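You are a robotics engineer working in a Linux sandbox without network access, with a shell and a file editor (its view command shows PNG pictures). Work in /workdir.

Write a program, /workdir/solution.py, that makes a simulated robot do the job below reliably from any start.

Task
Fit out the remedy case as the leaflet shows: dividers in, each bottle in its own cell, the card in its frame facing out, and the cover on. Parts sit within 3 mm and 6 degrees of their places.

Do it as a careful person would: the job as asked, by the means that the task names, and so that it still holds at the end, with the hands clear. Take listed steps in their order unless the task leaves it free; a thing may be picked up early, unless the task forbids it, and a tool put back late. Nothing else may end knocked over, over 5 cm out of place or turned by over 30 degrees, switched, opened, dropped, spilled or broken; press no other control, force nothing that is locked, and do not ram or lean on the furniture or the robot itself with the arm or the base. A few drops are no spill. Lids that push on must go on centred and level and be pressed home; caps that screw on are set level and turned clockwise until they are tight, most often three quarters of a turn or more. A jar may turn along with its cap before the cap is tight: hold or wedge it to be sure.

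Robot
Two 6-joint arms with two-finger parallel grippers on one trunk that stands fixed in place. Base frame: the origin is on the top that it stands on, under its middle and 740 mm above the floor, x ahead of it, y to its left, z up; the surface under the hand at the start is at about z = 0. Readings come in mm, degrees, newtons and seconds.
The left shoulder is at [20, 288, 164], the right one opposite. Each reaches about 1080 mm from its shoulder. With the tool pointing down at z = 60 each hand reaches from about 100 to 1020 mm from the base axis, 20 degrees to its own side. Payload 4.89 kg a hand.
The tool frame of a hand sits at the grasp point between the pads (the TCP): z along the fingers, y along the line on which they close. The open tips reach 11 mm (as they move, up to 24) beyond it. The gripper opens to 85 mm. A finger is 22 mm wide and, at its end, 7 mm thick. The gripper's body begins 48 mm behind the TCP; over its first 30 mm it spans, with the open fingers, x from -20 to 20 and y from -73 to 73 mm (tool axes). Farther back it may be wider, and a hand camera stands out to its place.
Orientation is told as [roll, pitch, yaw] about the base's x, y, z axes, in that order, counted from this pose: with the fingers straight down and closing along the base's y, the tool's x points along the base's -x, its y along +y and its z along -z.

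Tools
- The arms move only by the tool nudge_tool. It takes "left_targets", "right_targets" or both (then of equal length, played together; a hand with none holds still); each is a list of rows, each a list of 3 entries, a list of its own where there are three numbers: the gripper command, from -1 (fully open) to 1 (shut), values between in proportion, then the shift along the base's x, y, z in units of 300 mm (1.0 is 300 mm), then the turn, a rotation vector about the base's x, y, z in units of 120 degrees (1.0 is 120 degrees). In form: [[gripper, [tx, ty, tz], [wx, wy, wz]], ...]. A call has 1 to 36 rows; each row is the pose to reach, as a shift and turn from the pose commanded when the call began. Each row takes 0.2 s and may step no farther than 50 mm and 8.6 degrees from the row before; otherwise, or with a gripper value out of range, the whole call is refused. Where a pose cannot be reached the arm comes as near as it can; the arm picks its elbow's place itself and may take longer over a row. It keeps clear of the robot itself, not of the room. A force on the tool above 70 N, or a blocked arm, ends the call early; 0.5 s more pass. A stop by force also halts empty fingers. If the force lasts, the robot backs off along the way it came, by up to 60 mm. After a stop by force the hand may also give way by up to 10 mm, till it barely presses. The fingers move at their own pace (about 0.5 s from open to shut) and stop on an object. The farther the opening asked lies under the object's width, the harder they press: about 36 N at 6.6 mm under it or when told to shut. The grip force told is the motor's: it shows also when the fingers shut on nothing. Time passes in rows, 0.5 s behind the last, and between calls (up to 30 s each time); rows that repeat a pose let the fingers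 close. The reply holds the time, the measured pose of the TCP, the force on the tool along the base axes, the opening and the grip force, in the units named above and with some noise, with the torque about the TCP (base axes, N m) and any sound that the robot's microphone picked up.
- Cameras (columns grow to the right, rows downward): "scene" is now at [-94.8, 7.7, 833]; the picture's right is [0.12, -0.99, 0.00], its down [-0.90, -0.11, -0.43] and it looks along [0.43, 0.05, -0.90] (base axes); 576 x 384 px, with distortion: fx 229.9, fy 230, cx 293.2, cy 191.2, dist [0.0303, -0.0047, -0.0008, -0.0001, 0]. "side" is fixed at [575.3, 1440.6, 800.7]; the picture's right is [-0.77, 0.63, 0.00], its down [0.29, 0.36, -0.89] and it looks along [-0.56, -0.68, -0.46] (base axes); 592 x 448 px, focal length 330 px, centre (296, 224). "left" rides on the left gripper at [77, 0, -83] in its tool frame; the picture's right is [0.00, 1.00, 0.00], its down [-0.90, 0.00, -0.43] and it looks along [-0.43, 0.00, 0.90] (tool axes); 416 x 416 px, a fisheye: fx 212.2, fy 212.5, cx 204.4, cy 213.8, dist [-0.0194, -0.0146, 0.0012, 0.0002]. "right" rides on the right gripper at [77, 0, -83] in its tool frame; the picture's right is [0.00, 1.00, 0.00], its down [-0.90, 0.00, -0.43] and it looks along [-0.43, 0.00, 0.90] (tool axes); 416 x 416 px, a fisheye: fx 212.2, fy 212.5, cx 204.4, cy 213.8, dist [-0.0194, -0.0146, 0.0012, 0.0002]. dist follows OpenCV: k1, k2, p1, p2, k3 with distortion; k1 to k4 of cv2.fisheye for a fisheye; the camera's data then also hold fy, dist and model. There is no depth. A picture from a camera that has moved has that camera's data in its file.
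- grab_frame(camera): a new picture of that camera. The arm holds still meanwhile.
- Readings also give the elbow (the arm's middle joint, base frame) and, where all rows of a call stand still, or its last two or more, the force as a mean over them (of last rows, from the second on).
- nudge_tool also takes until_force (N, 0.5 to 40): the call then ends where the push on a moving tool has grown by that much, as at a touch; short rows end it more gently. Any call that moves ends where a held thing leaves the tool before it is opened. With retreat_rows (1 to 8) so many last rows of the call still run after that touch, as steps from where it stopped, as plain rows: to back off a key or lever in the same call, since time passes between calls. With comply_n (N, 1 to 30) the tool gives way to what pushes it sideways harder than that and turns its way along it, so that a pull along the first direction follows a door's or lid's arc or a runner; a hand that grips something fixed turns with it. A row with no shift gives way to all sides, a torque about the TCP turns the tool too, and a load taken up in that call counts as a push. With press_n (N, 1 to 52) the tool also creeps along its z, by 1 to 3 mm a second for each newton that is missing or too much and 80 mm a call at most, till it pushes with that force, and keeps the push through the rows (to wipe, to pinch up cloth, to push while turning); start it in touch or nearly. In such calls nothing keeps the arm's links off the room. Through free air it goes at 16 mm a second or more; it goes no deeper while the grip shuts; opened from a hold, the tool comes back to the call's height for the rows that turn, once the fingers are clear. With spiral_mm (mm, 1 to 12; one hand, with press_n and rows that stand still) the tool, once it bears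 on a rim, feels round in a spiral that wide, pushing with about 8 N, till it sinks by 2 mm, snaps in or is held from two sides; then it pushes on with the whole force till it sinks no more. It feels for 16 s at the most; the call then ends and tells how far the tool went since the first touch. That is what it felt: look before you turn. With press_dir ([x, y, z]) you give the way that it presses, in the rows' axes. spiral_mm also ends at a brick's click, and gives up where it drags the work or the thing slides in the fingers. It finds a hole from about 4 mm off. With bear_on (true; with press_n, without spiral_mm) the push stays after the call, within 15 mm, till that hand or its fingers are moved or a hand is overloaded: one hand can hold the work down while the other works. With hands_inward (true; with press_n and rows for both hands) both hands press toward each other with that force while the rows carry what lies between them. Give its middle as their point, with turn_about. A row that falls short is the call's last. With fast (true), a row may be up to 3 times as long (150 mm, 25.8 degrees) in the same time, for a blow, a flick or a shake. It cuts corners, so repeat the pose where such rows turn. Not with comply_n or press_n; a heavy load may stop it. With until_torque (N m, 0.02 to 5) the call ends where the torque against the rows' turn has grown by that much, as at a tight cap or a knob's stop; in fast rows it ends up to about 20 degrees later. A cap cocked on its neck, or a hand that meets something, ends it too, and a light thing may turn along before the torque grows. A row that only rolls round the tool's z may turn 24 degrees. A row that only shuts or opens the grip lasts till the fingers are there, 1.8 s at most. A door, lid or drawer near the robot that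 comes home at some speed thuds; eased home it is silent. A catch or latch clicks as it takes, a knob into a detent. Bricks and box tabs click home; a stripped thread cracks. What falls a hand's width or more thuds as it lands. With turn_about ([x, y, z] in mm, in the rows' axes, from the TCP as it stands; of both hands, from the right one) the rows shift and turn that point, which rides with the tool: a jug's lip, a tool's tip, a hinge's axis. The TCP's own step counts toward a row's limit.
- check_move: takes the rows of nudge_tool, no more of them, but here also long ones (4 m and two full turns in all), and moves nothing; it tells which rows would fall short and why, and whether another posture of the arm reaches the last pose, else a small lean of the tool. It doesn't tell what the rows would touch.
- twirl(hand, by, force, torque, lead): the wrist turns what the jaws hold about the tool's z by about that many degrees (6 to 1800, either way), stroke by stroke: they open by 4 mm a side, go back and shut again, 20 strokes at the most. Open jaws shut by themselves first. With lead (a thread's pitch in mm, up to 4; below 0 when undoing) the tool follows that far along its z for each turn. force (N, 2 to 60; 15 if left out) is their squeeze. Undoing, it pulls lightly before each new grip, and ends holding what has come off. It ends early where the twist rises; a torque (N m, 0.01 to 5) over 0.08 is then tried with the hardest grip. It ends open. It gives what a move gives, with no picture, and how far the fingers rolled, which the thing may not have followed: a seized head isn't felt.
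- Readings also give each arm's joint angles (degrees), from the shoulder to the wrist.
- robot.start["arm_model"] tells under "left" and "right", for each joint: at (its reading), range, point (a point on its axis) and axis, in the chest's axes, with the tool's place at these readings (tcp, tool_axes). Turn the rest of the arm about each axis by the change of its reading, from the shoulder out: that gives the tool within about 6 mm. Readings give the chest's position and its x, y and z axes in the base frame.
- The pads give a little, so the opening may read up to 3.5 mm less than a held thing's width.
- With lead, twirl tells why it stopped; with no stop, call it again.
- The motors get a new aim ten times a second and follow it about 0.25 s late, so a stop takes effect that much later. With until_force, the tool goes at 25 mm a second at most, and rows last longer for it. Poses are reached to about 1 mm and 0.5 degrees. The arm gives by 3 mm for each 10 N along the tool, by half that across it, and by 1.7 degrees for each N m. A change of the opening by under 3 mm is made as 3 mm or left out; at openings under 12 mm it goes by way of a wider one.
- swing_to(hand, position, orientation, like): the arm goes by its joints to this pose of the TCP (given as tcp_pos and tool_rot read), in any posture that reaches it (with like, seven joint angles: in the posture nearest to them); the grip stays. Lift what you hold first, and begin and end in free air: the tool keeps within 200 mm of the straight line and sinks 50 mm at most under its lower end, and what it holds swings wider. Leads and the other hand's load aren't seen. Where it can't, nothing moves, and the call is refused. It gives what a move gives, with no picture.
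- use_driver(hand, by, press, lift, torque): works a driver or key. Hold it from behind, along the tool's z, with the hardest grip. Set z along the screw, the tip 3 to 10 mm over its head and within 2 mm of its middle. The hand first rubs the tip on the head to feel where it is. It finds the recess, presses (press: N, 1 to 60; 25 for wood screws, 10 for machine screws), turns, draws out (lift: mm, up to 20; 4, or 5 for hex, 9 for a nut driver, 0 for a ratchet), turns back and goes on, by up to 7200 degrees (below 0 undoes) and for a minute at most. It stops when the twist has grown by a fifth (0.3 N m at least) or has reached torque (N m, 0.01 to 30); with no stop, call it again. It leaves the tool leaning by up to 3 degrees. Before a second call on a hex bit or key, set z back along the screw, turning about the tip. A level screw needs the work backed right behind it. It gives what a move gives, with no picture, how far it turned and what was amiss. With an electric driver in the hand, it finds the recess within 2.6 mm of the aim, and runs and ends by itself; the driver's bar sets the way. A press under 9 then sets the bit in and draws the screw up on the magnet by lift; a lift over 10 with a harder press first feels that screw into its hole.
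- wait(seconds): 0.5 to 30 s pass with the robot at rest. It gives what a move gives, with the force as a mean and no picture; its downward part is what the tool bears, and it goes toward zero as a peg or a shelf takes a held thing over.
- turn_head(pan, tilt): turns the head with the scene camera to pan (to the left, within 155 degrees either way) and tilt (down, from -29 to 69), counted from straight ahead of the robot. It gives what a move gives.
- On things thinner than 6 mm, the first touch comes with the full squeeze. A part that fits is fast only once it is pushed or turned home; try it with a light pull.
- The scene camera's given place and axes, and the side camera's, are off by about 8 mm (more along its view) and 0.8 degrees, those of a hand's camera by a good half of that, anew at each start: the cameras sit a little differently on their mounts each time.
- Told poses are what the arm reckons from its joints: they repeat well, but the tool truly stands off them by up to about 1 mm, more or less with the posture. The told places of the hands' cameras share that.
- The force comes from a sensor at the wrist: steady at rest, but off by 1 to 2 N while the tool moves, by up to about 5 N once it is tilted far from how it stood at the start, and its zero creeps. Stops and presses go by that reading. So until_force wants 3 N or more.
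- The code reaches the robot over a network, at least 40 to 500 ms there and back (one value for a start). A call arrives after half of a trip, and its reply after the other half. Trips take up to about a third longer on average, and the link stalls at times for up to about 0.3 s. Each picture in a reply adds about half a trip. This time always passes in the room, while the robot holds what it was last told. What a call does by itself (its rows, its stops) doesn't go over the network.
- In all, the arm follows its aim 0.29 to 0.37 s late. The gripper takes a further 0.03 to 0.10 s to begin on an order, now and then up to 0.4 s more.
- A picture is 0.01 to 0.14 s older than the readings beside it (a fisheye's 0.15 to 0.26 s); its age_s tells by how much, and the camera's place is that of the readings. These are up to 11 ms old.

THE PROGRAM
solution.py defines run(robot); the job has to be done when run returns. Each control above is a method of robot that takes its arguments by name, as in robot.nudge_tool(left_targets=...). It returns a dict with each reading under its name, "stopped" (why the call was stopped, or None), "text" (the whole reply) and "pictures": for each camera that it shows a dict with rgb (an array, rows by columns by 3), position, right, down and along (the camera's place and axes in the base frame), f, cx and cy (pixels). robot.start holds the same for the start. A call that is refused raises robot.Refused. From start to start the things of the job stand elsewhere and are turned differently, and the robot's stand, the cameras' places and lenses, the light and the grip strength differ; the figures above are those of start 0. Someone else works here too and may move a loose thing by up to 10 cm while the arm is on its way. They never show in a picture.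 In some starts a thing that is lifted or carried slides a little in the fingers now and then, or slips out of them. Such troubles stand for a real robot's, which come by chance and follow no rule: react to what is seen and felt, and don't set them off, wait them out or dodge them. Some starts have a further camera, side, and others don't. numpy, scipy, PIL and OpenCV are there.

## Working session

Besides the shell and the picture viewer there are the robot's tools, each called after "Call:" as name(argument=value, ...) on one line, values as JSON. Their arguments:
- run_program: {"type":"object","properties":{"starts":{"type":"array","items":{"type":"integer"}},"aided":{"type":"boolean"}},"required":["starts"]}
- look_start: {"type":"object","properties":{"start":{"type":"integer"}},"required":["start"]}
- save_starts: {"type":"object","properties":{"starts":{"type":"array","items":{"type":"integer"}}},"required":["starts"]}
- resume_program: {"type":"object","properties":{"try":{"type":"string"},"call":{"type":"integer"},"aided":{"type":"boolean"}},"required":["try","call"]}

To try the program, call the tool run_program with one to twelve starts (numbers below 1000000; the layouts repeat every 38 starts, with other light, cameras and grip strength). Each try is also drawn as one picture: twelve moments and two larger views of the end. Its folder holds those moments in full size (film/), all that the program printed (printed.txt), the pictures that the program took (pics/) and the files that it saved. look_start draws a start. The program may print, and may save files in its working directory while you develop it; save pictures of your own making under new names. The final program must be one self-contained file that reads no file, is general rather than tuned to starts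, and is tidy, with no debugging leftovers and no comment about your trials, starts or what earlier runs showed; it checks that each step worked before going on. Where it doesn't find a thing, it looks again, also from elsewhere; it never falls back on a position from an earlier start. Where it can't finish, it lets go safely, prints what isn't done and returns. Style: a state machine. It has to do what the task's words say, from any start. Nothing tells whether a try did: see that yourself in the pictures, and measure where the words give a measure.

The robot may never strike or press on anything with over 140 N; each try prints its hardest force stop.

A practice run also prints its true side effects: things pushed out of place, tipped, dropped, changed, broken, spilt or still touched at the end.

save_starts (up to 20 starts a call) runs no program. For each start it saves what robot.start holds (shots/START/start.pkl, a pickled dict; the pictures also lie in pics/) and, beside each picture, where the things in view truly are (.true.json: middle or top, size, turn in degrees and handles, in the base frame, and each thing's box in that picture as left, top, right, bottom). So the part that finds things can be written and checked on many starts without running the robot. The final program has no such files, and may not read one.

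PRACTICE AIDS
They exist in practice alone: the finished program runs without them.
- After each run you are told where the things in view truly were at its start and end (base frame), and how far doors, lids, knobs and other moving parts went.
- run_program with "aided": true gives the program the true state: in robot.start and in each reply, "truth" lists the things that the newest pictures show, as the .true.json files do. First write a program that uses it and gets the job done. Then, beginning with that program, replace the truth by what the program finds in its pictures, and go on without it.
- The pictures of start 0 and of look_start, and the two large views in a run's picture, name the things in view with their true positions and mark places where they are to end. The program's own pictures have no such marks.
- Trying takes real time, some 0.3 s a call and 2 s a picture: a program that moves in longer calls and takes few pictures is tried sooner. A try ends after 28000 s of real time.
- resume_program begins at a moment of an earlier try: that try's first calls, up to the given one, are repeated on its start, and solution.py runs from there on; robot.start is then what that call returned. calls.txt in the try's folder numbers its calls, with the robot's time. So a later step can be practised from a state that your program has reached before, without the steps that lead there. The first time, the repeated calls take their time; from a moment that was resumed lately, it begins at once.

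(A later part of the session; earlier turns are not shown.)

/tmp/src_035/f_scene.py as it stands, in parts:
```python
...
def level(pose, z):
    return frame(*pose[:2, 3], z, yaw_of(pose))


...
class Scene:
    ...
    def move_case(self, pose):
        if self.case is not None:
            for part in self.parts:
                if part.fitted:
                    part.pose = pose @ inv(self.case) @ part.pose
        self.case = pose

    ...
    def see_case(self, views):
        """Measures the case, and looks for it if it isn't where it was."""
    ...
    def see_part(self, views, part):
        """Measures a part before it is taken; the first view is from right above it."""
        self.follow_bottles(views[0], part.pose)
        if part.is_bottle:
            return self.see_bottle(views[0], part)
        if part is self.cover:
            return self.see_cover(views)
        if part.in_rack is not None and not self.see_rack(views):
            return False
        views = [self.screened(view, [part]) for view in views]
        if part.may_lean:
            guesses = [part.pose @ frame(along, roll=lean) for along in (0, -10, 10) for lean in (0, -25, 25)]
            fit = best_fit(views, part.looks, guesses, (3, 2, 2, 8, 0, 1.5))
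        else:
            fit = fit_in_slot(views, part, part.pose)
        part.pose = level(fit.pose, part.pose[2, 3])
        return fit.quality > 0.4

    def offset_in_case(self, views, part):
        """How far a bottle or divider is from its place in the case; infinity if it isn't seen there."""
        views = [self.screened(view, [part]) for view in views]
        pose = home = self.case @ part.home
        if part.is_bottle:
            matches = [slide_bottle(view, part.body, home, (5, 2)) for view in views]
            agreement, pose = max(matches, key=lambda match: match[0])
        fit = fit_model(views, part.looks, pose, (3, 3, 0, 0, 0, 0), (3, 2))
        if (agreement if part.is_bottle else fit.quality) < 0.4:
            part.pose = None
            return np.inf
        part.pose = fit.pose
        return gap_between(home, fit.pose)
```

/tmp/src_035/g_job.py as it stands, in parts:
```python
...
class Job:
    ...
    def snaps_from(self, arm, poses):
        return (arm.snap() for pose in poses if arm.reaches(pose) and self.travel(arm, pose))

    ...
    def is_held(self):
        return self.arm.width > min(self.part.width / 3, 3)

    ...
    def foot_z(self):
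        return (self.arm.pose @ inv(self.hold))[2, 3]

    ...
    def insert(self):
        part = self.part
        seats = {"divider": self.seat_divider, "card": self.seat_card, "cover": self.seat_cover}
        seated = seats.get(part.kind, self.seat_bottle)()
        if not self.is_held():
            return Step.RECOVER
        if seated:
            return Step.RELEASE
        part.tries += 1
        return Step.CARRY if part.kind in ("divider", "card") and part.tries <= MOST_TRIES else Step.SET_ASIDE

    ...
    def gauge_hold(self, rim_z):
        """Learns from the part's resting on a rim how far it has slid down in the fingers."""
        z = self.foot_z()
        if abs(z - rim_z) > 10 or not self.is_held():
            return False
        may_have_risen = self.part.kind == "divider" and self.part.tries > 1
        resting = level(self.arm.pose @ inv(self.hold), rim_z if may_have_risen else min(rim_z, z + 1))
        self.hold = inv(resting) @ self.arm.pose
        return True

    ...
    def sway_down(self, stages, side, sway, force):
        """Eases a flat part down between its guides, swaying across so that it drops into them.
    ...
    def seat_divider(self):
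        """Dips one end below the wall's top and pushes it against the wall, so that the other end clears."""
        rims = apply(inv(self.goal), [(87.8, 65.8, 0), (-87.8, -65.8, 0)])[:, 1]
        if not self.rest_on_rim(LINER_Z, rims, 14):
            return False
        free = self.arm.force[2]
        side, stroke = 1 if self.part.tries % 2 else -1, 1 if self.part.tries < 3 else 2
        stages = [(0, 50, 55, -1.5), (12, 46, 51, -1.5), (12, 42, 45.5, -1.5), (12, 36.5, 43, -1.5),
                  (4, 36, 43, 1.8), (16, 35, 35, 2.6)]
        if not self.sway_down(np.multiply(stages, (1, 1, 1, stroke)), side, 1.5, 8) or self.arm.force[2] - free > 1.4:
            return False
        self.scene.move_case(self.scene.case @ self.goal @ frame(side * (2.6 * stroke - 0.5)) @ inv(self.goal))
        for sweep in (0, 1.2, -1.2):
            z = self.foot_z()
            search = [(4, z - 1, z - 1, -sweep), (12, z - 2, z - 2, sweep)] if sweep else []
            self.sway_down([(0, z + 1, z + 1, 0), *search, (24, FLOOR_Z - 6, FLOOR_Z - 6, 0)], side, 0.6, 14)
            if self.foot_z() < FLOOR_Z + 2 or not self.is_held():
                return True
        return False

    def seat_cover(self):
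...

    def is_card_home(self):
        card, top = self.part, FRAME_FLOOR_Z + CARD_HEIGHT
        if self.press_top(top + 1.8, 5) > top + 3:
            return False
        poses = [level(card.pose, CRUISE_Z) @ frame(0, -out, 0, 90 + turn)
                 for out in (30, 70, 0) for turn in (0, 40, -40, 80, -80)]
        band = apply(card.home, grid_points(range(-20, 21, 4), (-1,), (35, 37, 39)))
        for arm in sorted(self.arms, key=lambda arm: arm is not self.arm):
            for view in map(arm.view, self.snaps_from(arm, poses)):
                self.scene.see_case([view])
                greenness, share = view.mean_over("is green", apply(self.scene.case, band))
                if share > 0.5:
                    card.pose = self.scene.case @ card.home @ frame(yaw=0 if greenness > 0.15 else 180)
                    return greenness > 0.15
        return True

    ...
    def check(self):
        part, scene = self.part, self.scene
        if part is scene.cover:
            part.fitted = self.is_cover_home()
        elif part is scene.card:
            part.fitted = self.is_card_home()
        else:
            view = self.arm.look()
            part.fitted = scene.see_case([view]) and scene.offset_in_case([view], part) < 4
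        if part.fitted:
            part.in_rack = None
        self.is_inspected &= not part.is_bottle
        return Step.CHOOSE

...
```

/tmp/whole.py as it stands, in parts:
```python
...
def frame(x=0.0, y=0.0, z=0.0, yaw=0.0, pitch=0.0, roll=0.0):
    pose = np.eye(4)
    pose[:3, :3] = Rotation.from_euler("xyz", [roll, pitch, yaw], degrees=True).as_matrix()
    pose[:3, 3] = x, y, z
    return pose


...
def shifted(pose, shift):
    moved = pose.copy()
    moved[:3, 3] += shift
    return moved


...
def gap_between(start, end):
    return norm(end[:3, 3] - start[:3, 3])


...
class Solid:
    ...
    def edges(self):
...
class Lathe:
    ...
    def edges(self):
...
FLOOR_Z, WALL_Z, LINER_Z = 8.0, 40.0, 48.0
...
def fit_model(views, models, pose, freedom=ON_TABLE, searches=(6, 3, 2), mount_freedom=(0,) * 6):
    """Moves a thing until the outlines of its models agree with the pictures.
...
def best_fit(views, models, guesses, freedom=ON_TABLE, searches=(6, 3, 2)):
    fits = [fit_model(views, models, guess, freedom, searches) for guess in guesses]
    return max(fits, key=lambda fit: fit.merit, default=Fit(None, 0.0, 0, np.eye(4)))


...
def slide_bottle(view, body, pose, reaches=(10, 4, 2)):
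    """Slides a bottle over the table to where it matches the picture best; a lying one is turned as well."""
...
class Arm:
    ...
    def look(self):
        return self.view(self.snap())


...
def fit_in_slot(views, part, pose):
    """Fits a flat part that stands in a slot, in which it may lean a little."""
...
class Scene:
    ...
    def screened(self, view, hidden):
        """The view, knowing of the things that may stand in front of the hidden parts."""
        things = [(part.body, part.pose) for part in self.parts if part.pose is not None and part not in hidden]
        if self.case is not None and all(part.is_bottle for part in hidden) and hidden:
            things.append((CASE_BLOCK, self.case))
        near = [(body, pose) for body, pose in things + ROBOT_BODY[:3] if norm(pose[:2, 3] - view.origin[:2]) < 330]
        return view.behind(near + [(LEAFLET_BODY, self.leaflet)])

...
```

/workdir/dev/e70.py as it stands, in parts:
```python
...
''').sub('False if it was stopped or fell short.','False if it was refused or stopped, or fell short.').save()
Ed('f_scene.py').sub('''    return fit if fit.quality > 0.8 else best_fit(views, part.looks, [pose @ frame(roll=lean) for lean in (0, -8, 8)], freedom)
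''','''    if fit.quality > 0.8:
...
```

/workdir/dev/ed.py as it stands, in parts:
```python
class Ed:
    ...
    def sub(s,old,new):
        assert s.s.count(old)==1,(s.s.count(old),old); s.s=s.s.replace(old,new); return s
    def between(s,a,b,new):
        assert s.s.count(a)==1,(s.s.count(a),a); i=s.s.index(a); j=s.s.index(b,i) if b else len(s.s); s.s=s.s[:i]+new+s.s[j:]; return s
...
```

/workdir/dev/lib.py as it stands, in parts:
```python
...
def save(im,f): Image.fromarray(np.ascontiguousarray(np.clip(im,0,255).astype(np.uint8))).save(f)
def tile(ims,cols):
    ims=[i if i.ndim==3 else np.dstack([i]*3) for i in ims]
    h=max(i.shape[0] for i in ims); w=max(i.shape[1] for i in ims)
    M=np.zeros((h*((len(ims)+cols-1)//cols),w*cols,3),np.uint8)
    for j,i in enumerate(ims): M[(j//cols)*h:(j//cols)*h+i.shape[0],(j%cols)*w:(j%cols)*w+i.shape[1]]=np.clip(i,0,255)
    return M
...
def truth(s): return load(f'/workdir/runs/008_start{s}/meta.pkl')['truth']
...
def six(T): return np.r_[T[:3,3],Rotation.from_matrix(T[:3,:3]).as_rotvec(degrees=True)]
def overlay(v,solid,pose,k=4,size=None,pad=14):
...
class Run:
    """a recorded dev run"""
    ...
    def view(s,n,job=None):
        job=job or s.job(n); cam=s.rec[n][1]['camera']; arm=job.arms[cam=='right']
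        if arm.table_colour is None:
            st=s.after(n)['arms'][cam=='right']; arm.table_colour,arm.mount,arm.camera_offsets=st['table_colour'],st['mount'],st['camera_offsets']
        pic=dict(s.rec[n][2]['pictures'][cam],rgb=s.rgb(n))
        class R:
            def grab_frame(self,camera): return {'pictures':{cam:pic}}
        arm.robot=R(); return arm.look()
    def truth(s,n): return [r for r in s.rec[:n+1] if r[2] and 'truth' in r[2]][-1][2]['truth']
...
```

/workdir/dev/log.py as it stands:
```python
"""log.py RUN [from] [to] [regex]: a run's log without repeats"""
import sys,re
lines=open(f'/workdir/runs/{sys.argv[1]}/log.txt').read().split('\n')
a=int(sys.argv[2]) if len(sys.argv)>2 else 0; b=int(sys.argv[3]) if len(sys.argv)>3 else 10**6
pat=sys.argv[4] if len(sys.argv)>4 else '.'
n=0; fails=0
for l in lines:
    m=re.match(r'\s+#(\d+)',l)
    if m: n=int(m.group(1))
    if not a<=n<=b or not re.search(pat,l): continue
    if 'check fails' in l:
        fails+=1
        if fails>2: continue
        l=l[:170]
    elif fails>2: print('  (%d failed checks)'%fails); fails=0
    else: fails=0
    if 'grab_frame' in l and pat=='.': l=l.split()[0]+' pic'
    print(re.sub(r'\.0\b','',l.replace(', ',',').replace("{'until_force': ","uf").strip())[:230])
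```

View /workdir/v/s93.png

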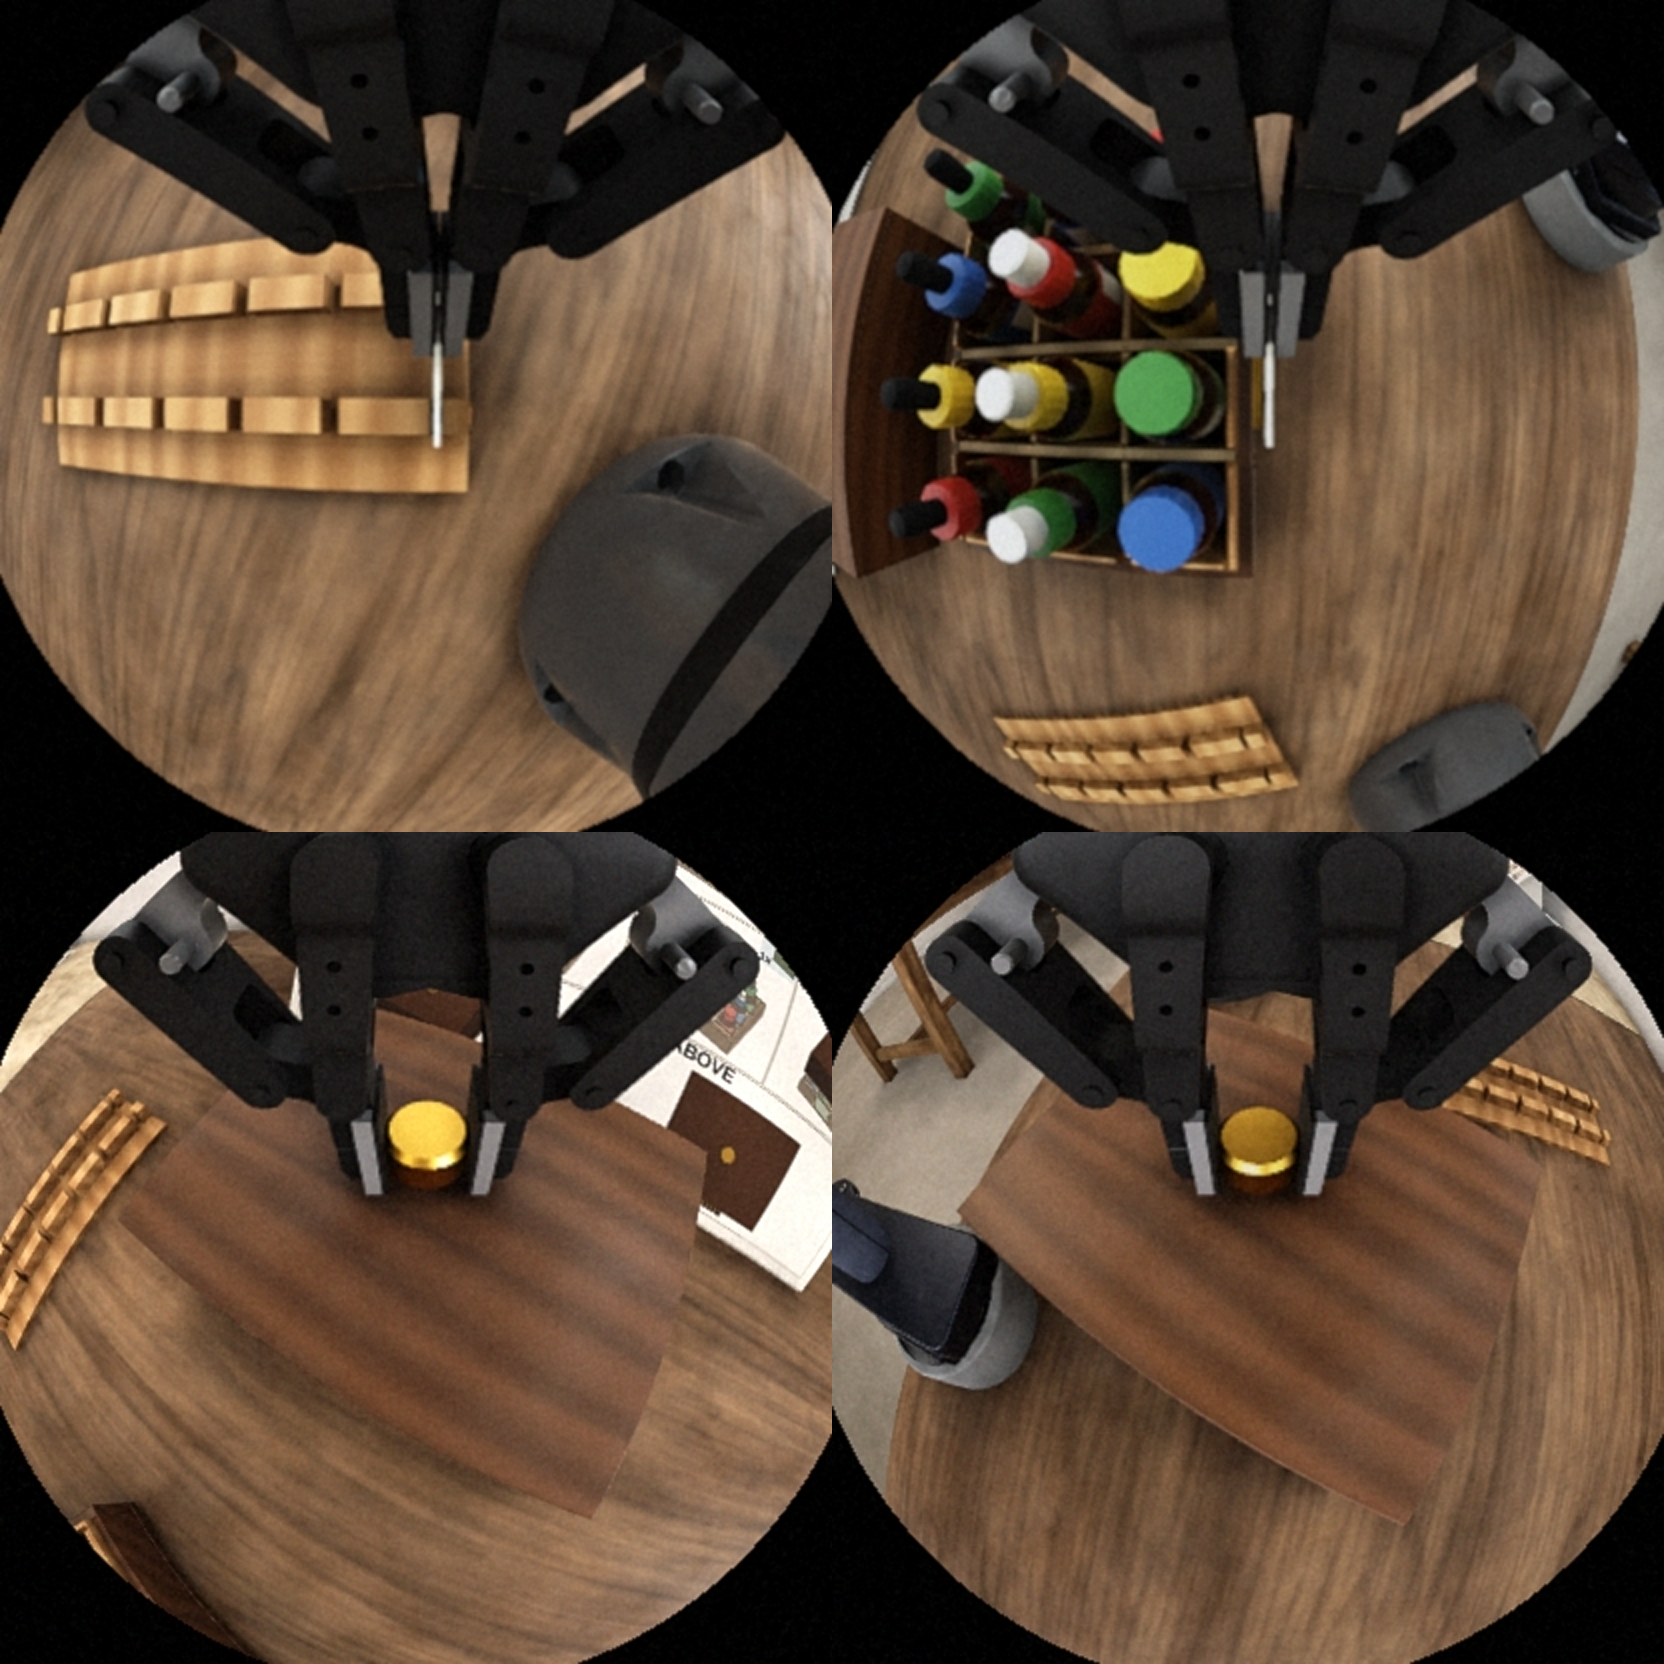

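```bash
cd /workdir; python3 dev/log.py 036_start93 394 404 | cut -c1-150; cd dev; cat > t85.py <<'EOF'
from lib import *
r=Run('036_start93')
print([x for x in r.truth(0) if 'card' in x['name'] or 'rack' in x['name']])
for n in range(0,410):
    if r.rec[n][2] and 'truth' in r.rec[n][2]:
        t=[(x['name'],x['centre'],x['yaw']) for x in r.rec[n][2]['truth'] if 'card' in x['name'] or 'rack' in x['name']]
        if t and r.rec[n][0]=='grab_frame': print(n,t)
pics=[n for n in range(394,402) if r.rec[n][0]=='grab_frame']
job=r.job(402); card=job.scene.card
print(six(card.pose), six(job.scene.rack))
save(tile([overlay(r.view(n),card.looks[0],card.pose,k=6,pad=30) for n in pics],2),'/workdir/v/c93.png')
EOF
python3 t85.py | tail -12
```

```text
#395 766s l rows 11  pos [209.1,360.2,159.8] rot [-0.2,23.9,-67] F [1.8,0.5,-0.9] T [-0.07,0.22,0.12] w 37.5
#396 767s l rows 3  pos [209.1,360.2,159.8] rot [-0.2,23.9,-67] F [2,0.6,-1.1] T [-0.07,0.25,0.13] w 15.5
#397 pic
#399 769s l rows 5  pos [260.1,382,160.1] rot [-0.1,23.9,-67] F [1.6,0.3,-0.7] T [-0.06,0.19,0.1] w 15.5
#400 pic
fit see_rack q 0.70 n 76 at [305.8,401.4,0,0,0,-67.2] moved [6.8,-3.1,0,0,0,-0.2]
fit fit_in_slot q 0.71 n 81 at [207.2,359.3,6,2.2,0,-67.4] moved [0.6,0.8,0,2.2,0,-0.2]
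fit fit_in_slot q 0.71 n 82 at [207.2,359.1,6,2.1,0,-67.3] moved [0.8,0.8,0,2.1,0,-0.1]
fit fit_in_slot q 0.77 n 73 at [205.7,359.6,6.1,-1,-0,-67.3] moved [-0.2,-0.4,0,7,0,-0.1]
fit fit_in_slot q 0.71 n 81 at [207.8,358.8,6.2,2.9,0,-67.2] moved [1.3,1.2,0,-5.1,-0,-0]
fit nlargest q 0.68 n 76 at [305.7,401.7,0,0,0,-67] moved [1.7,-0,0,0,0,-1]
fit nlargest q 0.67 n 74 at [305.7,401.5,0,0,0,-67] moved [-13.9,-0.7,0,0,0,8]
fit nlargest q 0.37 n 51 at [401.3,363.2,0,0,0,-60.1] moved [0,4.5,0,0,0,-3.1]
fit fit_in_slot q 0.71 n 81 at [207.2,359.3,6,2.2,0,-67.4] moved [0.6,0.8,0,2.2,0,-0.3]
fit fit_in_slot q 0.72 n 80 at [207.2,359.2,6,2.2,0,-67.3] moved [0.7,0.8,0,2.2,0,-0.3]
fit fit_in_slot q 0.77 n 73 at [205.7,359.6,6.1,-1,-0,-67.2] moved [-0.2,-0.5,-0,7,0,-0.2]
fit fit_in_slot q 0.71 n 81 at [207.8,358.8,6.2,2.9,0,-67.2] moved [1.3,1.1,0,-5.1,-0,-0.1]
fit fit_in_slot q 0.71 n 79 at [207.3,359.1,6,2.2,0,-67.2] moved [0.6,0.8,0,2.2,0,-0.2]
fit fit_in_slot q 0.72 n 80 at [207.4,358.9,6,2.1,0,-67.2] moved [0.8,0.8,0,2.1,0,-0.2]
fit fit_in_slot q 0.77 n 73 at [205.7,359.5,6.1,-1,-0,-67.2] moved [-0.5,-0.4,0,7,0,-0.3]
fit fit_in_slot q 0.70 n 82 at [207.8,358.7,6.2,3,0,-67.3] moved [1.1,1.2,0,-5,-0,-0.3]
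fit fit_in_slot q 0.36 n 47 at [306.6,309.3,6,-1.6,0,-60] moved [-0.4,-0.9,0,-1.6,0,0.1]
fit fit_in_slot q 0.23 n 43 at [309.3,310.4,6,-2.8,-0,-60.5] moved [-0,2,0,-2.8,-0,-0.4]
fit fit_in_slot q 0.20 n 38 at [307.5,309.8,6,-6.6,-0,-60.5] moved [-0.4,0.2,0,1.4,0,-0.4]
fit fit_in_slot q 0.49 n 51 at [308.2,309.2,6.1,4,-0.2,-58.5] moved [0.4,0.4,-0,-4,0.1,1.6]
fit fit_in_slot q 0.71 n 81 at [207.2,359.3,6,2.2,0,-67.4] moved [0.6,0.8,0,2.2,0,-0.2]
fit fit_in_slot q 0.71 n 82 at [207.2,359.1,6,2.1,0,-67.3] moved [0.8,0.8,0,2.1,0,-0.1]
fit fit_in_slot q 0.77 n 73 at [205.7,359.6,6.1,-1,-0,-67.3] moved [-0.2,-0.4,0,7,0,-0.1]
fit fit_in_slot q 0.71 n 81 at [207.8,358.8,6.2,2.9,0,-67.2] moved [1.3,1.2,0,-5.1,-0,-0]
GRASP card
#401 774s l rows 7  pos [207.9,353.3,82.7] rot [-0.2,24.1,-67.5] F [1.4,0.2,-0.8] T [-0.03,0.17,0.1] w 15.5
#402 776s l rows 7 uf6} pos [208.7,353.6,57.1] rot [-0.1,24,-67.5] F [1.9,0.7,-0.5] T [-0.12,0.23,0.14] w 15.5
#403 778s l rows 3  pos [208.6,353.6,57] rot [-0.1,24,-67.5] F [1.5,0.3,-0.8] T [-0.07,0.21,0.13] w 1.5
#404 pic
fit see_hold q 0.19 n 43 at [205.5,359.8,6,-0.1,0,-67.4] moved [0,-0.4,0,-0,0,0]
CARRY card
[]
[205.72 359.56   6.     0.     0.   -67.28] [305.76 401.4    0.     0.     0.   -67.17]
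```

View /workdir/v/c93.png

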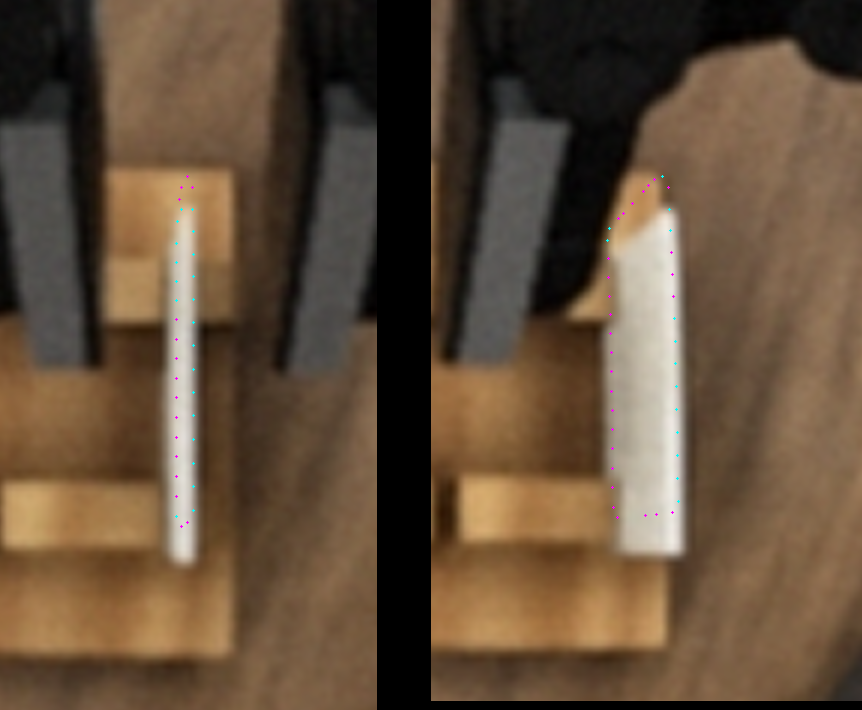

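```bash
cd /workdir/dev; sed -n '/^def match_edges/,/^def guess_by/p' ../src/d_vision.py | head -130; cat > t86.py <<'EOF'
from lib import *
for d in sorted(glob.glob('/workdir/runs/03[1-6]_start*')):
    name=os.path.basename(d)
    if name[:3]=='033' or not os.path.exists(d+'/rec.pkl'): continue
    r=Run(name); st=r.states
    for i,s in enumerate(st[:-3]):
        if s[1]=='approach' and st[i+1][1]=='grasp' and st[i+3][1]=='insert' and pickle.loads(s[2])['part']==17:
            a,b=s[0],st[i+1][0]
            pics=[n for n in range(a+1,b+1) if r.rec[n][0]=='grab_frame']
            job=r.job(b+1); sc=job.scene; card=sc.card
            views=[sc.screened(r.view(n),[card]) for n in pics]
            old=card.pose; base=sc.rack@card.in_rack
            fits=[fit_in_slot(views,card,base@frame(x)) for x in (0,-5,5,-10,10)]
            best=max(fits,key=lambda f:f.merit)
            # the shift that was felt
            h0=pickle.loads(st[i+3][2])['job']['hold']; h1=pickle.loads(st[i+4][2])['job']['hold']
            felt=(h1@inv(h0))[0,3]
            print(name,len(pics),st[i+4][1][:3],'old %.1f felt %.1f | new-old %.1f'%((inv(base)@old)[0,3],-felt,(inv(old)@best.pose)[0,3]),' '.join('%.1f:%.2f'%((inv(old)@f.pose)[0,3],f.merit) for f in fits))
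EOF
python3 t86.py
```

```text
def match_edges(view, model, pose, search):
    """Looks for a model's outlines within `search` pixels of where they should appear.

    Gives the model's points, the pixels found, the normals in the picture and the edges' strengths.
    """
    origin = apply(inv(pose), view.origin)
    points, directions = model.outline(origin)
    rays = points - origin
    keep = (model.cast(origin, rays)[0] > 0.995) & (norm(np.cross(unit(rays), directions), axis=1) > 0.25)
    keep[keep] = view.shows(apply(pose, points[keep]))
    points, directions, rays = points[keep], directions[keep], rays[keep]
    aside = unit(np.cross(rays, directions)) * 0.003 * norm(rays, axis=1, keepdims=True)
    (reach_a, tone_a), (reach_b, tone_b) = model.cast(origin, rays + aside), model.cast(origin, rays - aside)
    keep = (abs(tone_a - tone_b) >= 1.5) & (np.minimum(reach_a, reach_b) < 1.05)
    if not keep.any():
        return np.empty((0, 3)), np.empty((0, 2)), np.empty((0, 2)), np.empty(0)
    points, directions, to_bright = points[keep], directions[keep], (aside * np.sign(tone_a - tone_b)[:, None])[keep]
    pixels = view.project(apply(pose, points))
    tangents = unit(view.project(apply(pose, points + directions * 0.1)) - pixels)
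    normals = tangents[:, ::-1] * [1, -1]
    normals *= np.sign(((view.project(apply(pose, points + to_bright)) - pixels) * normals).sum(1))[:, None]
    distinct = np.unique(np.round(np.c_[pixels / 2, normals]), axis=0, return_index=True)[1]
    points, pixels, tangents, normals = points[distinct], pixels[distinct], tangents[distinct], normals[distinct]

    steps = np.arange(-search - 1.5, search + 1.51, 0.25)
    lines = pixels[:, None] + steps[None, :, None] * normals[:, None]
    profile = np.mean([view.sample(model.layer, lines + side * tangents[:, None]) for side in (-1, 0, 1)], 0)
    slope = 4 * ndimage.gaussian_filter1d(profile, 2.5, axis=1, order=1, mode="nearest")
    inner = slope[:, 1:-1]
    is_peak = (inner >= slope[:, :-2]) & (inner > slope[:, 2:]) & (abs(steps[1:-1]) <= search)
    best = (is_peak * inner * np.exp(-0.5 * (steps[1:-1] / search) ** 2)).argmax(1)
    rows = np.arange(len(points))
    before, peak, after = slope[rows, best], slope[rows, best + 1], slope[rows, best + 2]
    offset = steps[best + 1] + 0.25 * np.clip((after - before) / (4 * peak - 2 * before - 2 * after + 1e-9), -1, 1)
    return points, pixels + offset[:, None] * normals, normals, np.maximum(peak, 0) * is_peak[rows, best]


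@dataclass
class Fit:
    pose: np.ndarray
    quality: float       # the share of the outline that was found
    count: int           # the number of points on the outline that are in view
    mount: np.ndarray    # the correction of the camera's place on the hand

    @property
    def merit(self):
        return self.quality * self.count / (self.count + 15)


ON_TABLE = (30, 30, 0, 0, 0, 20)


def fit_model(views, models, pose, freedom=ON_TABLE, searches=(6, 3, 2), mount_freedom=(0,) * 6):
    """Moves a thing until the outlines of its models agree with the pictures.

    `freedom` tells how far the pose may be off along and about its own axes, `mount_freedom` the
    same for the camera on the hand. The last unknown is how much bright areas spread in a picture.
    """
    spread = np.r_[freedom, mount_freedom, 0.5]
    free, values = spread > 0, np.zeros(13)
    for search in searches:
        matches = []
        for view, model in itertools.product(views, models):
            corrected = view.behind([])
            corrected.camera = view.camera @ small_move(values[6:12])
            matches.append((view, *match_edges(corrected, model, pose @ small_move(values), search)))
        strengths = np.concatenate([match[4] for match in matches])
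        if len(strengths) < 8:
            return Fit(pose, 0.0, len(strengths), np.eye(4))

        def misses(guess):
            values[free] = guess
            moved, mount = pose @ small_move(values), small_move(values[6:12])
            return values[12] + np.concatenate([
                ((view.project(apply(moved, points), view.camera @ mount) - found) * normals).sum(1)
                for view, points, found, normals, _ in matches])

        def costs(guess):
            miss, scale = misses(guess), max(search / 5, 0.5)
            softened = np.sign(miss) * scale * np.sqrt(np.log1p((miss / scale) ** 2))
            return np.r_[softened * np.clip(strengths / 0.06, 0, 1), guess / spread[free]]

        miss = misses(least_squares(costs, values[free], max_nfev=12).x)
    quality = float(np.mean((abs(miss) < 1.0) * np.clip(strengths / 0.04, 0, 1)))
    return Fit(pose @ small_move(values), quality, len(miss), small_move(values[6:12]))


def best_fit(views, models, guesses, freedom=ON_TABLE, searches=(6, 3, 2)):
    fits = [fit_model(views, models, guess, freedom, searches) for guess in guesses]
    return max(fits, key=lambda fit: fit.merit, default=Fit(None, 0.0, 0, np.eye(4)))


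def guess_by_bars(views, bars, z, count, yaws=range(0, 360, 3)):
031_start38 2 rel old -0.4 felt 0.1 | new-old -0.2 0.0:0.69 -0.2:0.70 4.0:0.65 -13.2:0.65 4.6:0.64
031_start46 3 rel old 0.0 felt 0.0 | new-old -0.2 -0.0:0.71 -0.1:0.72 0.2:0.71 -0.2:0.72 12.0:0.56
031_start47 3 rel old 0.0 felt -0.1 | new-old 0.1 -0.0:0.72 -0.1:0.72 0.1:0.75 -9.7:0.56 12.1:0.61
031_start50 2 rel old -0.2 felt 0.0 | new-old -0.2 -0.0:0.75 -0.2:0.75 0.1:0.73 -0.2:0.78 12.4:0.65
031_start55 2 rel old -0.0 felt 0.0 | new-old 0.0 0.0:0.76 -0.3:0.74 0.3:0.76 -11.5:0.67 7.4:0.68
031_start56 3 rel old -0.3 felt -1.2 | new-old 0.0 0.0:0.70 0.1:0.70 0.6:0.70 -13.2:0.58 1.8:0.64
031_start57 3 rel old 0.2 felt -1.2 | new-old -0.1 -0.1:0.69 -0.4:0.69 0.6:0.68 -3.8:0.61 12.2:0.59
031_start59 2 rel old 0.0 felt 0.0 | new-old -0.0 -0.0:0.76 -0.1:0.75 0.2:0.74 -0.3:0.75 9.8:0.62
031_start60 2 rel old -0.1 felt 0.1 | new-old -0.0 -0.0:0.79 -0.1:0.79 0.1:0.79 -0.2:0.77 9.3:0.65
031_start61 3 rel old -0.1 felt -0.0 | new-old -0.3 -0.0:0.72 -0.3:0.72 0.3:0.70 -7.3:0.67 14.6:0.62
031_start63 3 rel old -0.0 felt -0.0 | new-old -0.1 -0.1:0.72 -0.1:0.72 0.2:0.71 -12.1:0.63 10.8:0.54
031_start64 2 rel old -0.0 felt -0.1 | new-old -0.0 -0.0:0.81 -0.1:0.81 0.2:0.81 -7.7:0.64 11.6:0.69
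034_start62 3 rel old 0.0 felt 0.0 | new-old -0.2 -0.0:0.75 -0.2:0.76 0.1:0.73 -7.7:0.60 13.4:0.55
034_start65 3 rel old 0.0 felt -0.0 | new-old -0.1 0.0:0.71 -0.1:0.72 0.1:0.71 -5.5:0.59 12.4:0.56
034_start66 3 rel old -0.0 felt 0.0 | new-old 0.2 -0.0:0.73 -0.2:0.74 0.2:0.75 -6.9:0.60 12.3:0.63
034_start67 3 rel old 0.0 felt -1.2 | new-old 0.2 0.0:0.75 -0.1:0.75 0.2:0.75 -0.3:0.74 14.0:0.60
034_start68 2 rel old -0.1 felt 0.0 | new-old 0.1 0.0:0.77 -0.1:0.77 0.1:0.78 -0.3:0.77 9.5:0.65
034_start69 3 rel old 0.0 felt 0.1 | new-old -0.0 -0.0:0.78 -0.1:0.78 0.1:0.78 -0.4:0.73 8.8:0.61
034_start70 2 rel old -0.1 felt -0.1 | new-old -0.0 -0.0:0.76 -0.5:0.76 0.2:0.75 -14.0:0.66 8.1:0.69
034_start71 3 rel old 0.0 felt -0.1 | new-old -0.1 -0.0:0.77 -0.1:0.77 0.0:0.75 -5.3:0.59 11.7:0.61
034_start72 3 rel old 0.0 felt -0.0 | new-old -0.1 0.0:0.75 -0.1:0.76 0.1:0.74 -0.2:0.75 12.1:0.61
034_start73 3 rel old -0.0 felt -1.2 | new-old -0.2 -0.0:0.73 -0.2:0.74 0.4:0.71 -6.7:0.57 13.8:0.58
034_start74 3 rel old 0.0 felt -0.0 | new-old -0.3 0.0:0.73 -0.3:0.75 -0.1:0.74 -4.6:0.58 11.9:0.61
034_start75 3 rel old 0.1 felt 0.1 | new-old 0.1 -0.0:0.77 -0.1:0.76 0.1:0.77 -5.9:0.59 13.4:0.62
035_start76 2 rel old 0.1 felt -0.0 | new-old 0.3 -0.0:0.74 -2.0:0.70 0.3:0.76 -13.2:0.63 5.5:0.68
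035_start77 2 rel old 0.0 felt 0.1 | new-old 0.0 0.0:0.82 -0.1:0.81 0.1:0.80 -0.3:0.80 10.1:0.62
035_start78 3 rel old 0.1 felt 0.1 | new-old -0.1 -0.0:0.77 -0.1:0.77 0.1:0.77 -0.3:0.76 8.2:0.61
035_start79 2 rel old 0.0 felt -0.0 | new-old -0.2 -0.0:0.77 -0.2:0.77 0.3:0.76 -0.6:0.77 11.5:0.63
035_start80 3 rel old -0.2 felt -0.0 | new-old 0.0 0.0:0.73 0.1:0.72 0.3:0.73 -13.5:0.57 1.0:0.70
035_start81 3 rel old 0.2 felt -0.1 | new-old -0.3 -0.2:0.75 -0.3:0.76 0.3:0.73 -8.1:0.59 12.9:0.61
035_start82 2 rel old -0.0 felt 1.3 | new-old -0.1 -0.0:0.78 -0.1:0.78 0.2:0.76 -0.3:0.78 10.2:0.64
035_start83 3 rel old 0.1 felt -1.2 | new-old 0.2 0.0:0.74 -0.1:0.74 0.2:0.74 -6.2:0.57 12.9:0.56
035_start84 3 rel old 0.1 felt 0.0 | new-old 0.1 -0.0:0.72 -0.3:0.71 0.1:0.73 -0.7:0.72 13.4:0.60
035_start85 3 rel old 0.0 felt -0.0 | new-old -0.5 0.2:0.73 -0.5:0.74 0.3:0.71 -0.7:0.72 11.6:0.61
035_start86 3 rel old -0.0 felt -0.0 | new-old 0.0 0.0:0.68 -0.1:0.66 0.4:0.66 -10.7:0.55 13.4:0.56
035_start87 3 rel old -0.0 felt 0.0 | new-old -0.3 0.1:0.72 -0.3:0.73 0.4:0.71 -9.4:0.62 13.5:0.62
036_start88 2 rel old 0.1 felt -0.1 | new-old -0.0 -0.0:0.77 -0.4:0.76 6.3:0.73 -10.9:0.66 6.9:0.74
036_start89 3 rel old -0.1 felt 0.1 | new-old -0.2 -0.0:0.66 -0.2:0.68 4.0:0.59 -5.3:0.61 13.9:0.55
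036_start90 3 rel old 0.1 felt -0.0 | new-old -0.1 -0.0:0.78 -0.1:0.79 0.2:0.77 -0.2:0.79 12.0:0.58
036_start91 3 rel old 0.1 felt -0.1 | new-old 0.5 0.0:0.76 -0.2:0.75 0.5:0.76 -13.7:0.62 5.5:0.61
036_start92 3 rel old 0.1 felt 0.1 | new-old -0.1 -0.0:0.78 -0.1:0.78 0.1:0.77 -5.6:0.61 13.2:0.62
036_start93 2 car old -0.2 felt -0.0 | new-old -6.8 0.0:0.64 -6.8:0.72 5.0:0.64 -7.0:0.70 9.9:0.60
036_start94 3 rel old 0.3 felt -0.0 | new-old 0.0 0.0:0.68 -0.2:0.67 0.3:0.67 -14.4:0.59 8.1:0.58
036_start96 2 rel old -0.1 felt 0.1 | new-old 0.2 -0.0:0.79 -0.1:0.78 0.2:0.79 -0.4:0.79 7.5:0.63
036_start97 2 rel old -0.2 felt 0.1 | new-old -0.1 0.0:0.76 -0.1:0.74 0.1:0.74 -0.1:0.80 9.5:0.60
036_start98 2 rel old -0.0 felt -1.2 | new-old 0.0 0.0:0.77 -0.3:0.77 0.3:0.74 -0.8:0.75 12.0:0.56
036_start99 3 rel old 0.1 felt 0.1 | new-old 0.1 -0.0:0.75 -7.8:0.71 0.1:0.76 -9.3:0.73 8.6:0.65
```

```bash
cd /workdir/dev; cp -r ../src /tmp/src_036; cat > e40.py <<'EOF'
from ed import Ed
Ed('f_scene.py').sub('''        else:
            fit = fit_in_slot(views, part, part.pose)
''','''        else:
            shifts = (0, -6, 6) if part is self.card else (0,)
            fit = max((fit_in_slot(views, part, part.pose @ frame(along)) for along in shifts),
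                      key=lambda fit: fit.merit - gap_between(part.pose, fit.pose) / 300)
''').between('''    def offset_in_case(self, views, part):''','''        return gap_between(home, fit.pose)''','''    def divider_offset(self, views, part):
        """How far a divider is from its place in the case; infinity if it isn't seen there."""
        views = [self.screened(view, [part]) for view in views]
        home, length = self.case @ part.home, np.ptp(part.body.edges[0][:, 0])
        guesses = [home @ frame(z=(first + second) / 2, pitch=np.degrees((first - second) / length))
                   for first, second in itertools.product((0, 16, 32), repeat=2)]
        fit = best_fit(views, part.looks, guesses, (3, 1, 8, 0, 4, 0.3), (3, 2))
        if fit.quality < 0.5:
            part.pose = None
            return np.inf
        part.pose, part.in_rack = level(fit.pose, fit.pose[2, 3]), None
        return gap_between(home, fit.pose)

    def bottle_offset(self, views, part):
        """How far a bottle is from the middle of its cell; infinity if it isn't seen there."""
        views = [self.screened(view, [part]) for view in views]
        home = self.case @ part.home
        matches = [slide_bottle(view, part.body, home, (5, 2)) for view in views]
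        agreement, pose = max(matches, key=lambda match: match[0])
        if agreement < 0.4:
            part.pose = None
            return np.inf
        part.pose = fit_model(views, part.looks, pose, (3, 3, 0, 0, 0, 0), (3, 2)).pose
''').save()
EOF
cat ed.py; python3 e40.py; tail -32 ../src/f_scene.py; grep -n "offset_in_case" ../src/* ../dev/*.py
```

```text
class Ed:
    def __init__(s,name): s.p='/workdir/src/'+name; s.s=open(s.p).read()
    def sub(s,old,new):
        assert s.s.count(old)==1,(s.s.count(old),old); s.s=s.s.replace(old,new); return s
    def between(s,a,b,new):
        assert s.s.count(a)==1,(s.s.count(a),a); i=s.s.index(a); j=s.s.index(b,i) if b else len(s.s); s.s=s.s[:i]+new+s.s[j:]; return s
    def save(s): open(s.p,'w').write(s.s)
            shifts = (0, -6, 6) if part is self.card else (0,)
            fit = max((fit_in_slot(views, part, part.pose @ frame(along)) for along in shifts),
                      key=lambda fit: fit.merit - gap_between(part.pose, fit.pose) / 300)
        part.pose = level(fit.pose, part.pose[2, 3])
        return fit.quality > 0.4

    def divider_offset(self, views, part):
        """How far a divider is from its place in the case; infinity if it isn't seen there."""
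        views = [self.screened(view, [part]) for view in views]
        home, length = self.case @ part.home, np.ptp(part.body.edges[0][:, 0])
        guesses = [home @ frame(z=(first + second) / 2, pitch=np.degrees((first - second) / length))
                   for first, second in itertools.product((0, 16, 32), repeat=2)]
        fit = best_fit(views, part.looks, guesses, (3, 1, 8, 0, 4, 0.3), (3, 2))
        if fit.quality < 0.5:
            part.pose = None
            return np.inf
        part.pose, part.in_rack = level(fit.pose, fit.pose[2, 3]), None
        return gap_between(home, fit.pose)

    def bottle_offset(self, views, part):
        """How far a bottle is from the middle of its cell; infinity if it isn't seen there."""
        views = [self.screened(view, [part]) for view in views]
        home = self.case @ part.home
        matches = [slide_bottle(view, part.body, home, (5, 2)) for view in views]
        agreement, pose = max(matches, key=lambda match: match[0])
        if agreement < 0.4:
            part.pose = None
            return np.inf
        part.pose = fit_model(views, part.looks, pose, (3, 3, 0, 0, 0, 0), (3, 2)).pose
        return gap_between(home, fit.pose)


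../src/g_job.py:668:            part.fitted = scene.see_case([view]) and scene.offset_in_case([view], part) < 4
../src/g_job.py:682:                part.fitted = scene.offset_in_case(views, part) < (MOST_OFFSET if part.tries < 3 else 3)
../dev/e3.py:18:e.between("    def see_part(self","    def offset_in_case",'''    def see_part(self, views, part):
../dev/e40.py:8:''').between('''    def offset_in_case(self, views, part):''','''        return gap_between(home, fit.pose)''','''    def divider_offset(self, views, part):
```

```bash
cd /workdir/dev; cat > e41.py <<'EOF'
from ed import Ed
Ed('f_scene.py').sub('''(3, 2)).pose
        return gap_between(home, fit.pose)''','''(3, 2)).pose
        return gap_between(home, part.pose)''').save()
e=Ed('g_job.py')
e.sub('''        for sweep in (0, 1.2, -1.2):
            z = self.foot_z()
            search = [(4, z - 1, z - 1, -sweep), (12, z - 2, z - 2, sweep)] if sweep else []
            self.sway_down([(0, z + 1, z + 1, 0), *search, (24, FLOOR_Z - 6, FLOOR_Z - 6, 0)], side, 0.6, 14)
            if self.foot_z() < FLOOR_Z + 2 or not self.is_held():
                return True
        return False
''','''        z = self.foot_z() + 1
        self.sway_down([(0, z, z, 0), (24, FLOOR_Z - 6, FLOOR_Z - 6, 0)], side, 0.6, 9)
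        return self.foot_z() < FLOOR_Z + 2
''')
e.sub('''        """Learns from the part's resting on a rim how far it has slid down in the fingers."""''',
'''        """Learns from the part's resting on a rim how far it has slid in the fingers."""''')
e.sub('''        may_have_risen = self.part.kind == "divider" and self.part.tries > 1
        resting = level(self.arm.pose @ inv(self.hold), rim_z if may_have_risen else min(rim_z, z + 1))
''','''        may_have_risen = self.part.kind == "divider"
        resting = level(self.arm.pose @ inv(self.hold), rim_z if may_have_risen else min(rim_z, z + 1))
''')
e.sub('''    def is_card_home(self):''','''    def is_divider_home(self):
        """Looks from above and from beside the divider, where it shows if an end has stayed up."""
        arm, scene = self.arm, self.scene
        beside = [shifted(arm.aim, side * 50 * self.part.pose[:3, 1]) for side in (1, -1)]
        views = [arm.look(), *map(arm.view, itertools.islice(self.snaps_from(arm, beside), 1))]
        return scene.see_case(views) and scene.divider_offset(views, self.part) < 4

    def is_bottle_home(self):
        views = [self.arm.look()]
        return self.scene.see_case(views) and self.scene.bottle_offset(views, self.part) < 4

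    def is_card_home(self):''')
e.between('''        part, scene = self.part, self.scene
        if part is scene.cover:
            part.fitted''','''        if part.fitted:
            part.in_rack = None''','''        part = self.part
        checks = {"divider": self.is_divider_home, "card": self.is_card_home, "cover": self.is_cover_home}
        part.fitted = checks.get(part.kind, self.is_bottle_home)()
''')
e.sub('scene.offset_in_case(views, part) < (MOST','scene.bottle_offset(views, part) < (MOST')
e.save()
EOF
python3 e41.py; cat > t87.py <<'EOF'
from lib import *
out=[]
for d in sorted(glob.glob('/workdir/runs/03[56]_start*')):
    name=os.path.basename(d)
    r=Run(name); st=r.states
    for i,s in enumerate(st[:-5]):
        S=pickle.loads(s[2])
        if s[1]=='check' and S['part'] in (0,2) and [x[1] for x in st[i+1:i+6]]==['choose','approach','grasp','carry','insert']:
            n1=st[i+1][0]; n2=st[i+5][0]
            job=r.job(n1); sc=job.scene; part=job.part
            j2=r.job(n2)
            if j2.part.name[:4]!=part.name[:4]: continue
            other=sc.parts[S['part']+1]; other.pose=j2.arm.pose@inv(j2.hold)
            views=[r.view(n1),r.view(n2)]
            sc.see_case(views); t=time.time()
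            off=sc.divider_offset(views,part)
            print(name,S['part'],round(off,1),None if part.pose is None else (inv(sc.case@part.home)@part.pose)[:3,3],round(time.time()-t,1))
r=Run('036_start95')
job=r.job(101); sc=job.scene; views=[r.view(101),r.view(113)]; sc.see_case(views); print(sc.divider_offset(views,job.part),six(job.part.pose))
job=r.job(200); sc=job.scene; views=[r.view(200),r.view(212)]; sc.see_case(views); print(sc.divider_offset(views,job.part),job.part.pose)
EOF
python3 t87.py
```

```text
035_start76 0 3.4 [ 0.62  0.9  -3.22] 1.1
035_start76 2 2.5 [0.41 0.09 2.49] 0.8
035_start77 0 10.0 [ 0.1   2.04 -9.82] 1.5
035_start77 2 4.0 [1.78 0.06 3.56] 0.8
035_start78 0 0.7 [ 0.46  0.19 -0.48] 1.5
035_start78 2 3.9 [-1.34 -0.32  3.64] 1.6
035_start79 0 0.3 [-0.17 -0.21  0.08] 0.9
035_start79 2 3.8 [-1.14 -0.12  3.62] 0.9
035_start80 0 1.3 [ 0.37 -0.28  1.22] 0.6
035_start80 2 4.3 [ 1.79 -0.22  3.88] 0.8
035_start81 0 0.9 [ 0.87 -0.15  0.31] 1.1
035_start81 2 2.2 [ 0.65 -0.11  2.11] 0.8
035_start82 0 2.3 [ 0.84 -0.27  2.12] 0.7
035_start82 2 1.9 [0.29 0.4  1.87] 0.8
035_start83 0 1.0 [0.37 0.08 0.92] 0.8
035_start83 2 2.8 [0.55 0.   2.7 ] 1.0
035_start84 0 3.8 [-1.66 -0.19  3.41] 0.8
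035_start84 2 2.0 [0.76 0.19 1.85] 0.7
035_start85 0 1.2 [0.58 0.27 1.04] 0.8
035_start85 2 2.7 [-0.28 -0.    2.68] 0.8
035_start86 0 1.7 [0.16 0.1  1.64] 0.8
035_start86 2 1.6 [ 0.03 -0.23  1.57] 0.8
035_start87 0 2.2 [-0.69  0.    2.09] 0.7
035_start87 2 2.7 [ 0.91 -0.08  2.56] 0.9
036_start88 0 2.2 [ 1.37 -0.09  1.68] 1.0
036_start88 2 0.7 [-0.67  0.33  0.01] 0.6
036_start89 0 1.5 [-0.01 -0.   -1.52] 0.8
036_start89 2 0.6 [-0.08  0.29 -0.52] 0.6
036_start90 0 1.9 [0.78 0.26 1.68] 0.5
036_start90 2 1.2 [-0.1   0.84 -0.84] 0.8
036_start91 0 1.3 [-0.06  0.57 -1.21] 0.9
036_start91 2 1.4 [ 0.01 -0.31  1.36] 0.9
036_start92 0 0.7 [ 0.15  0.03 -0.67] 0.8
036_start92 2 2.0 [ 0.3  -0.29  1.96] 0.8
036_start93 0 18.6 [  0.06   2.78 -18.42] 0.9
036_start93 2 6.3 [-0.53  1.19 -6.16] 0.5
036_start94 0 0.9 [0.73 0.23 0.4 ] 0.9
036_start94 2 2.9 [ 1.09 -0.28  2.71] 0.8
036_start95 0 16.5 [ -0.68   2.71 -16.25] 0.9
036_start95 2 18.3 [-1.01  0.08 18.24] 0.5
036_start96 0 1.5 [-0.48  0.25  1.44] 0.7
036_start96 2 1.5 [1.35 0.16 0.63] 0.5
036_start97 0 13.0 [ -0.62   2.31 -12.81] 0.6
036_start97 2 2.8 [ 0.78 -0.4   2.66] 0.8
036_start98 0 1.6 [ 0.16  0.42 -1.54] 0.9
036_start98 2 2.9 [-0.12  0.54  2.84] 0.9
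036_start99 0 0.7 [-0.52 -0.19 -0.37] 1.1
036_start99 2 4.5 [ 1.67 -0.74  4.12] 0.9
5.136562183908119 [258.11  97.88  13.06   0.     0.   -89.62]
18.362207057338725 [[  1.     0.01   0.   273.55]
 [ -0.01   1.    -0.    96.67]
 [ -0.     0.     1.    26.31]
 [  0.     0.     0.     1.  ]]
```

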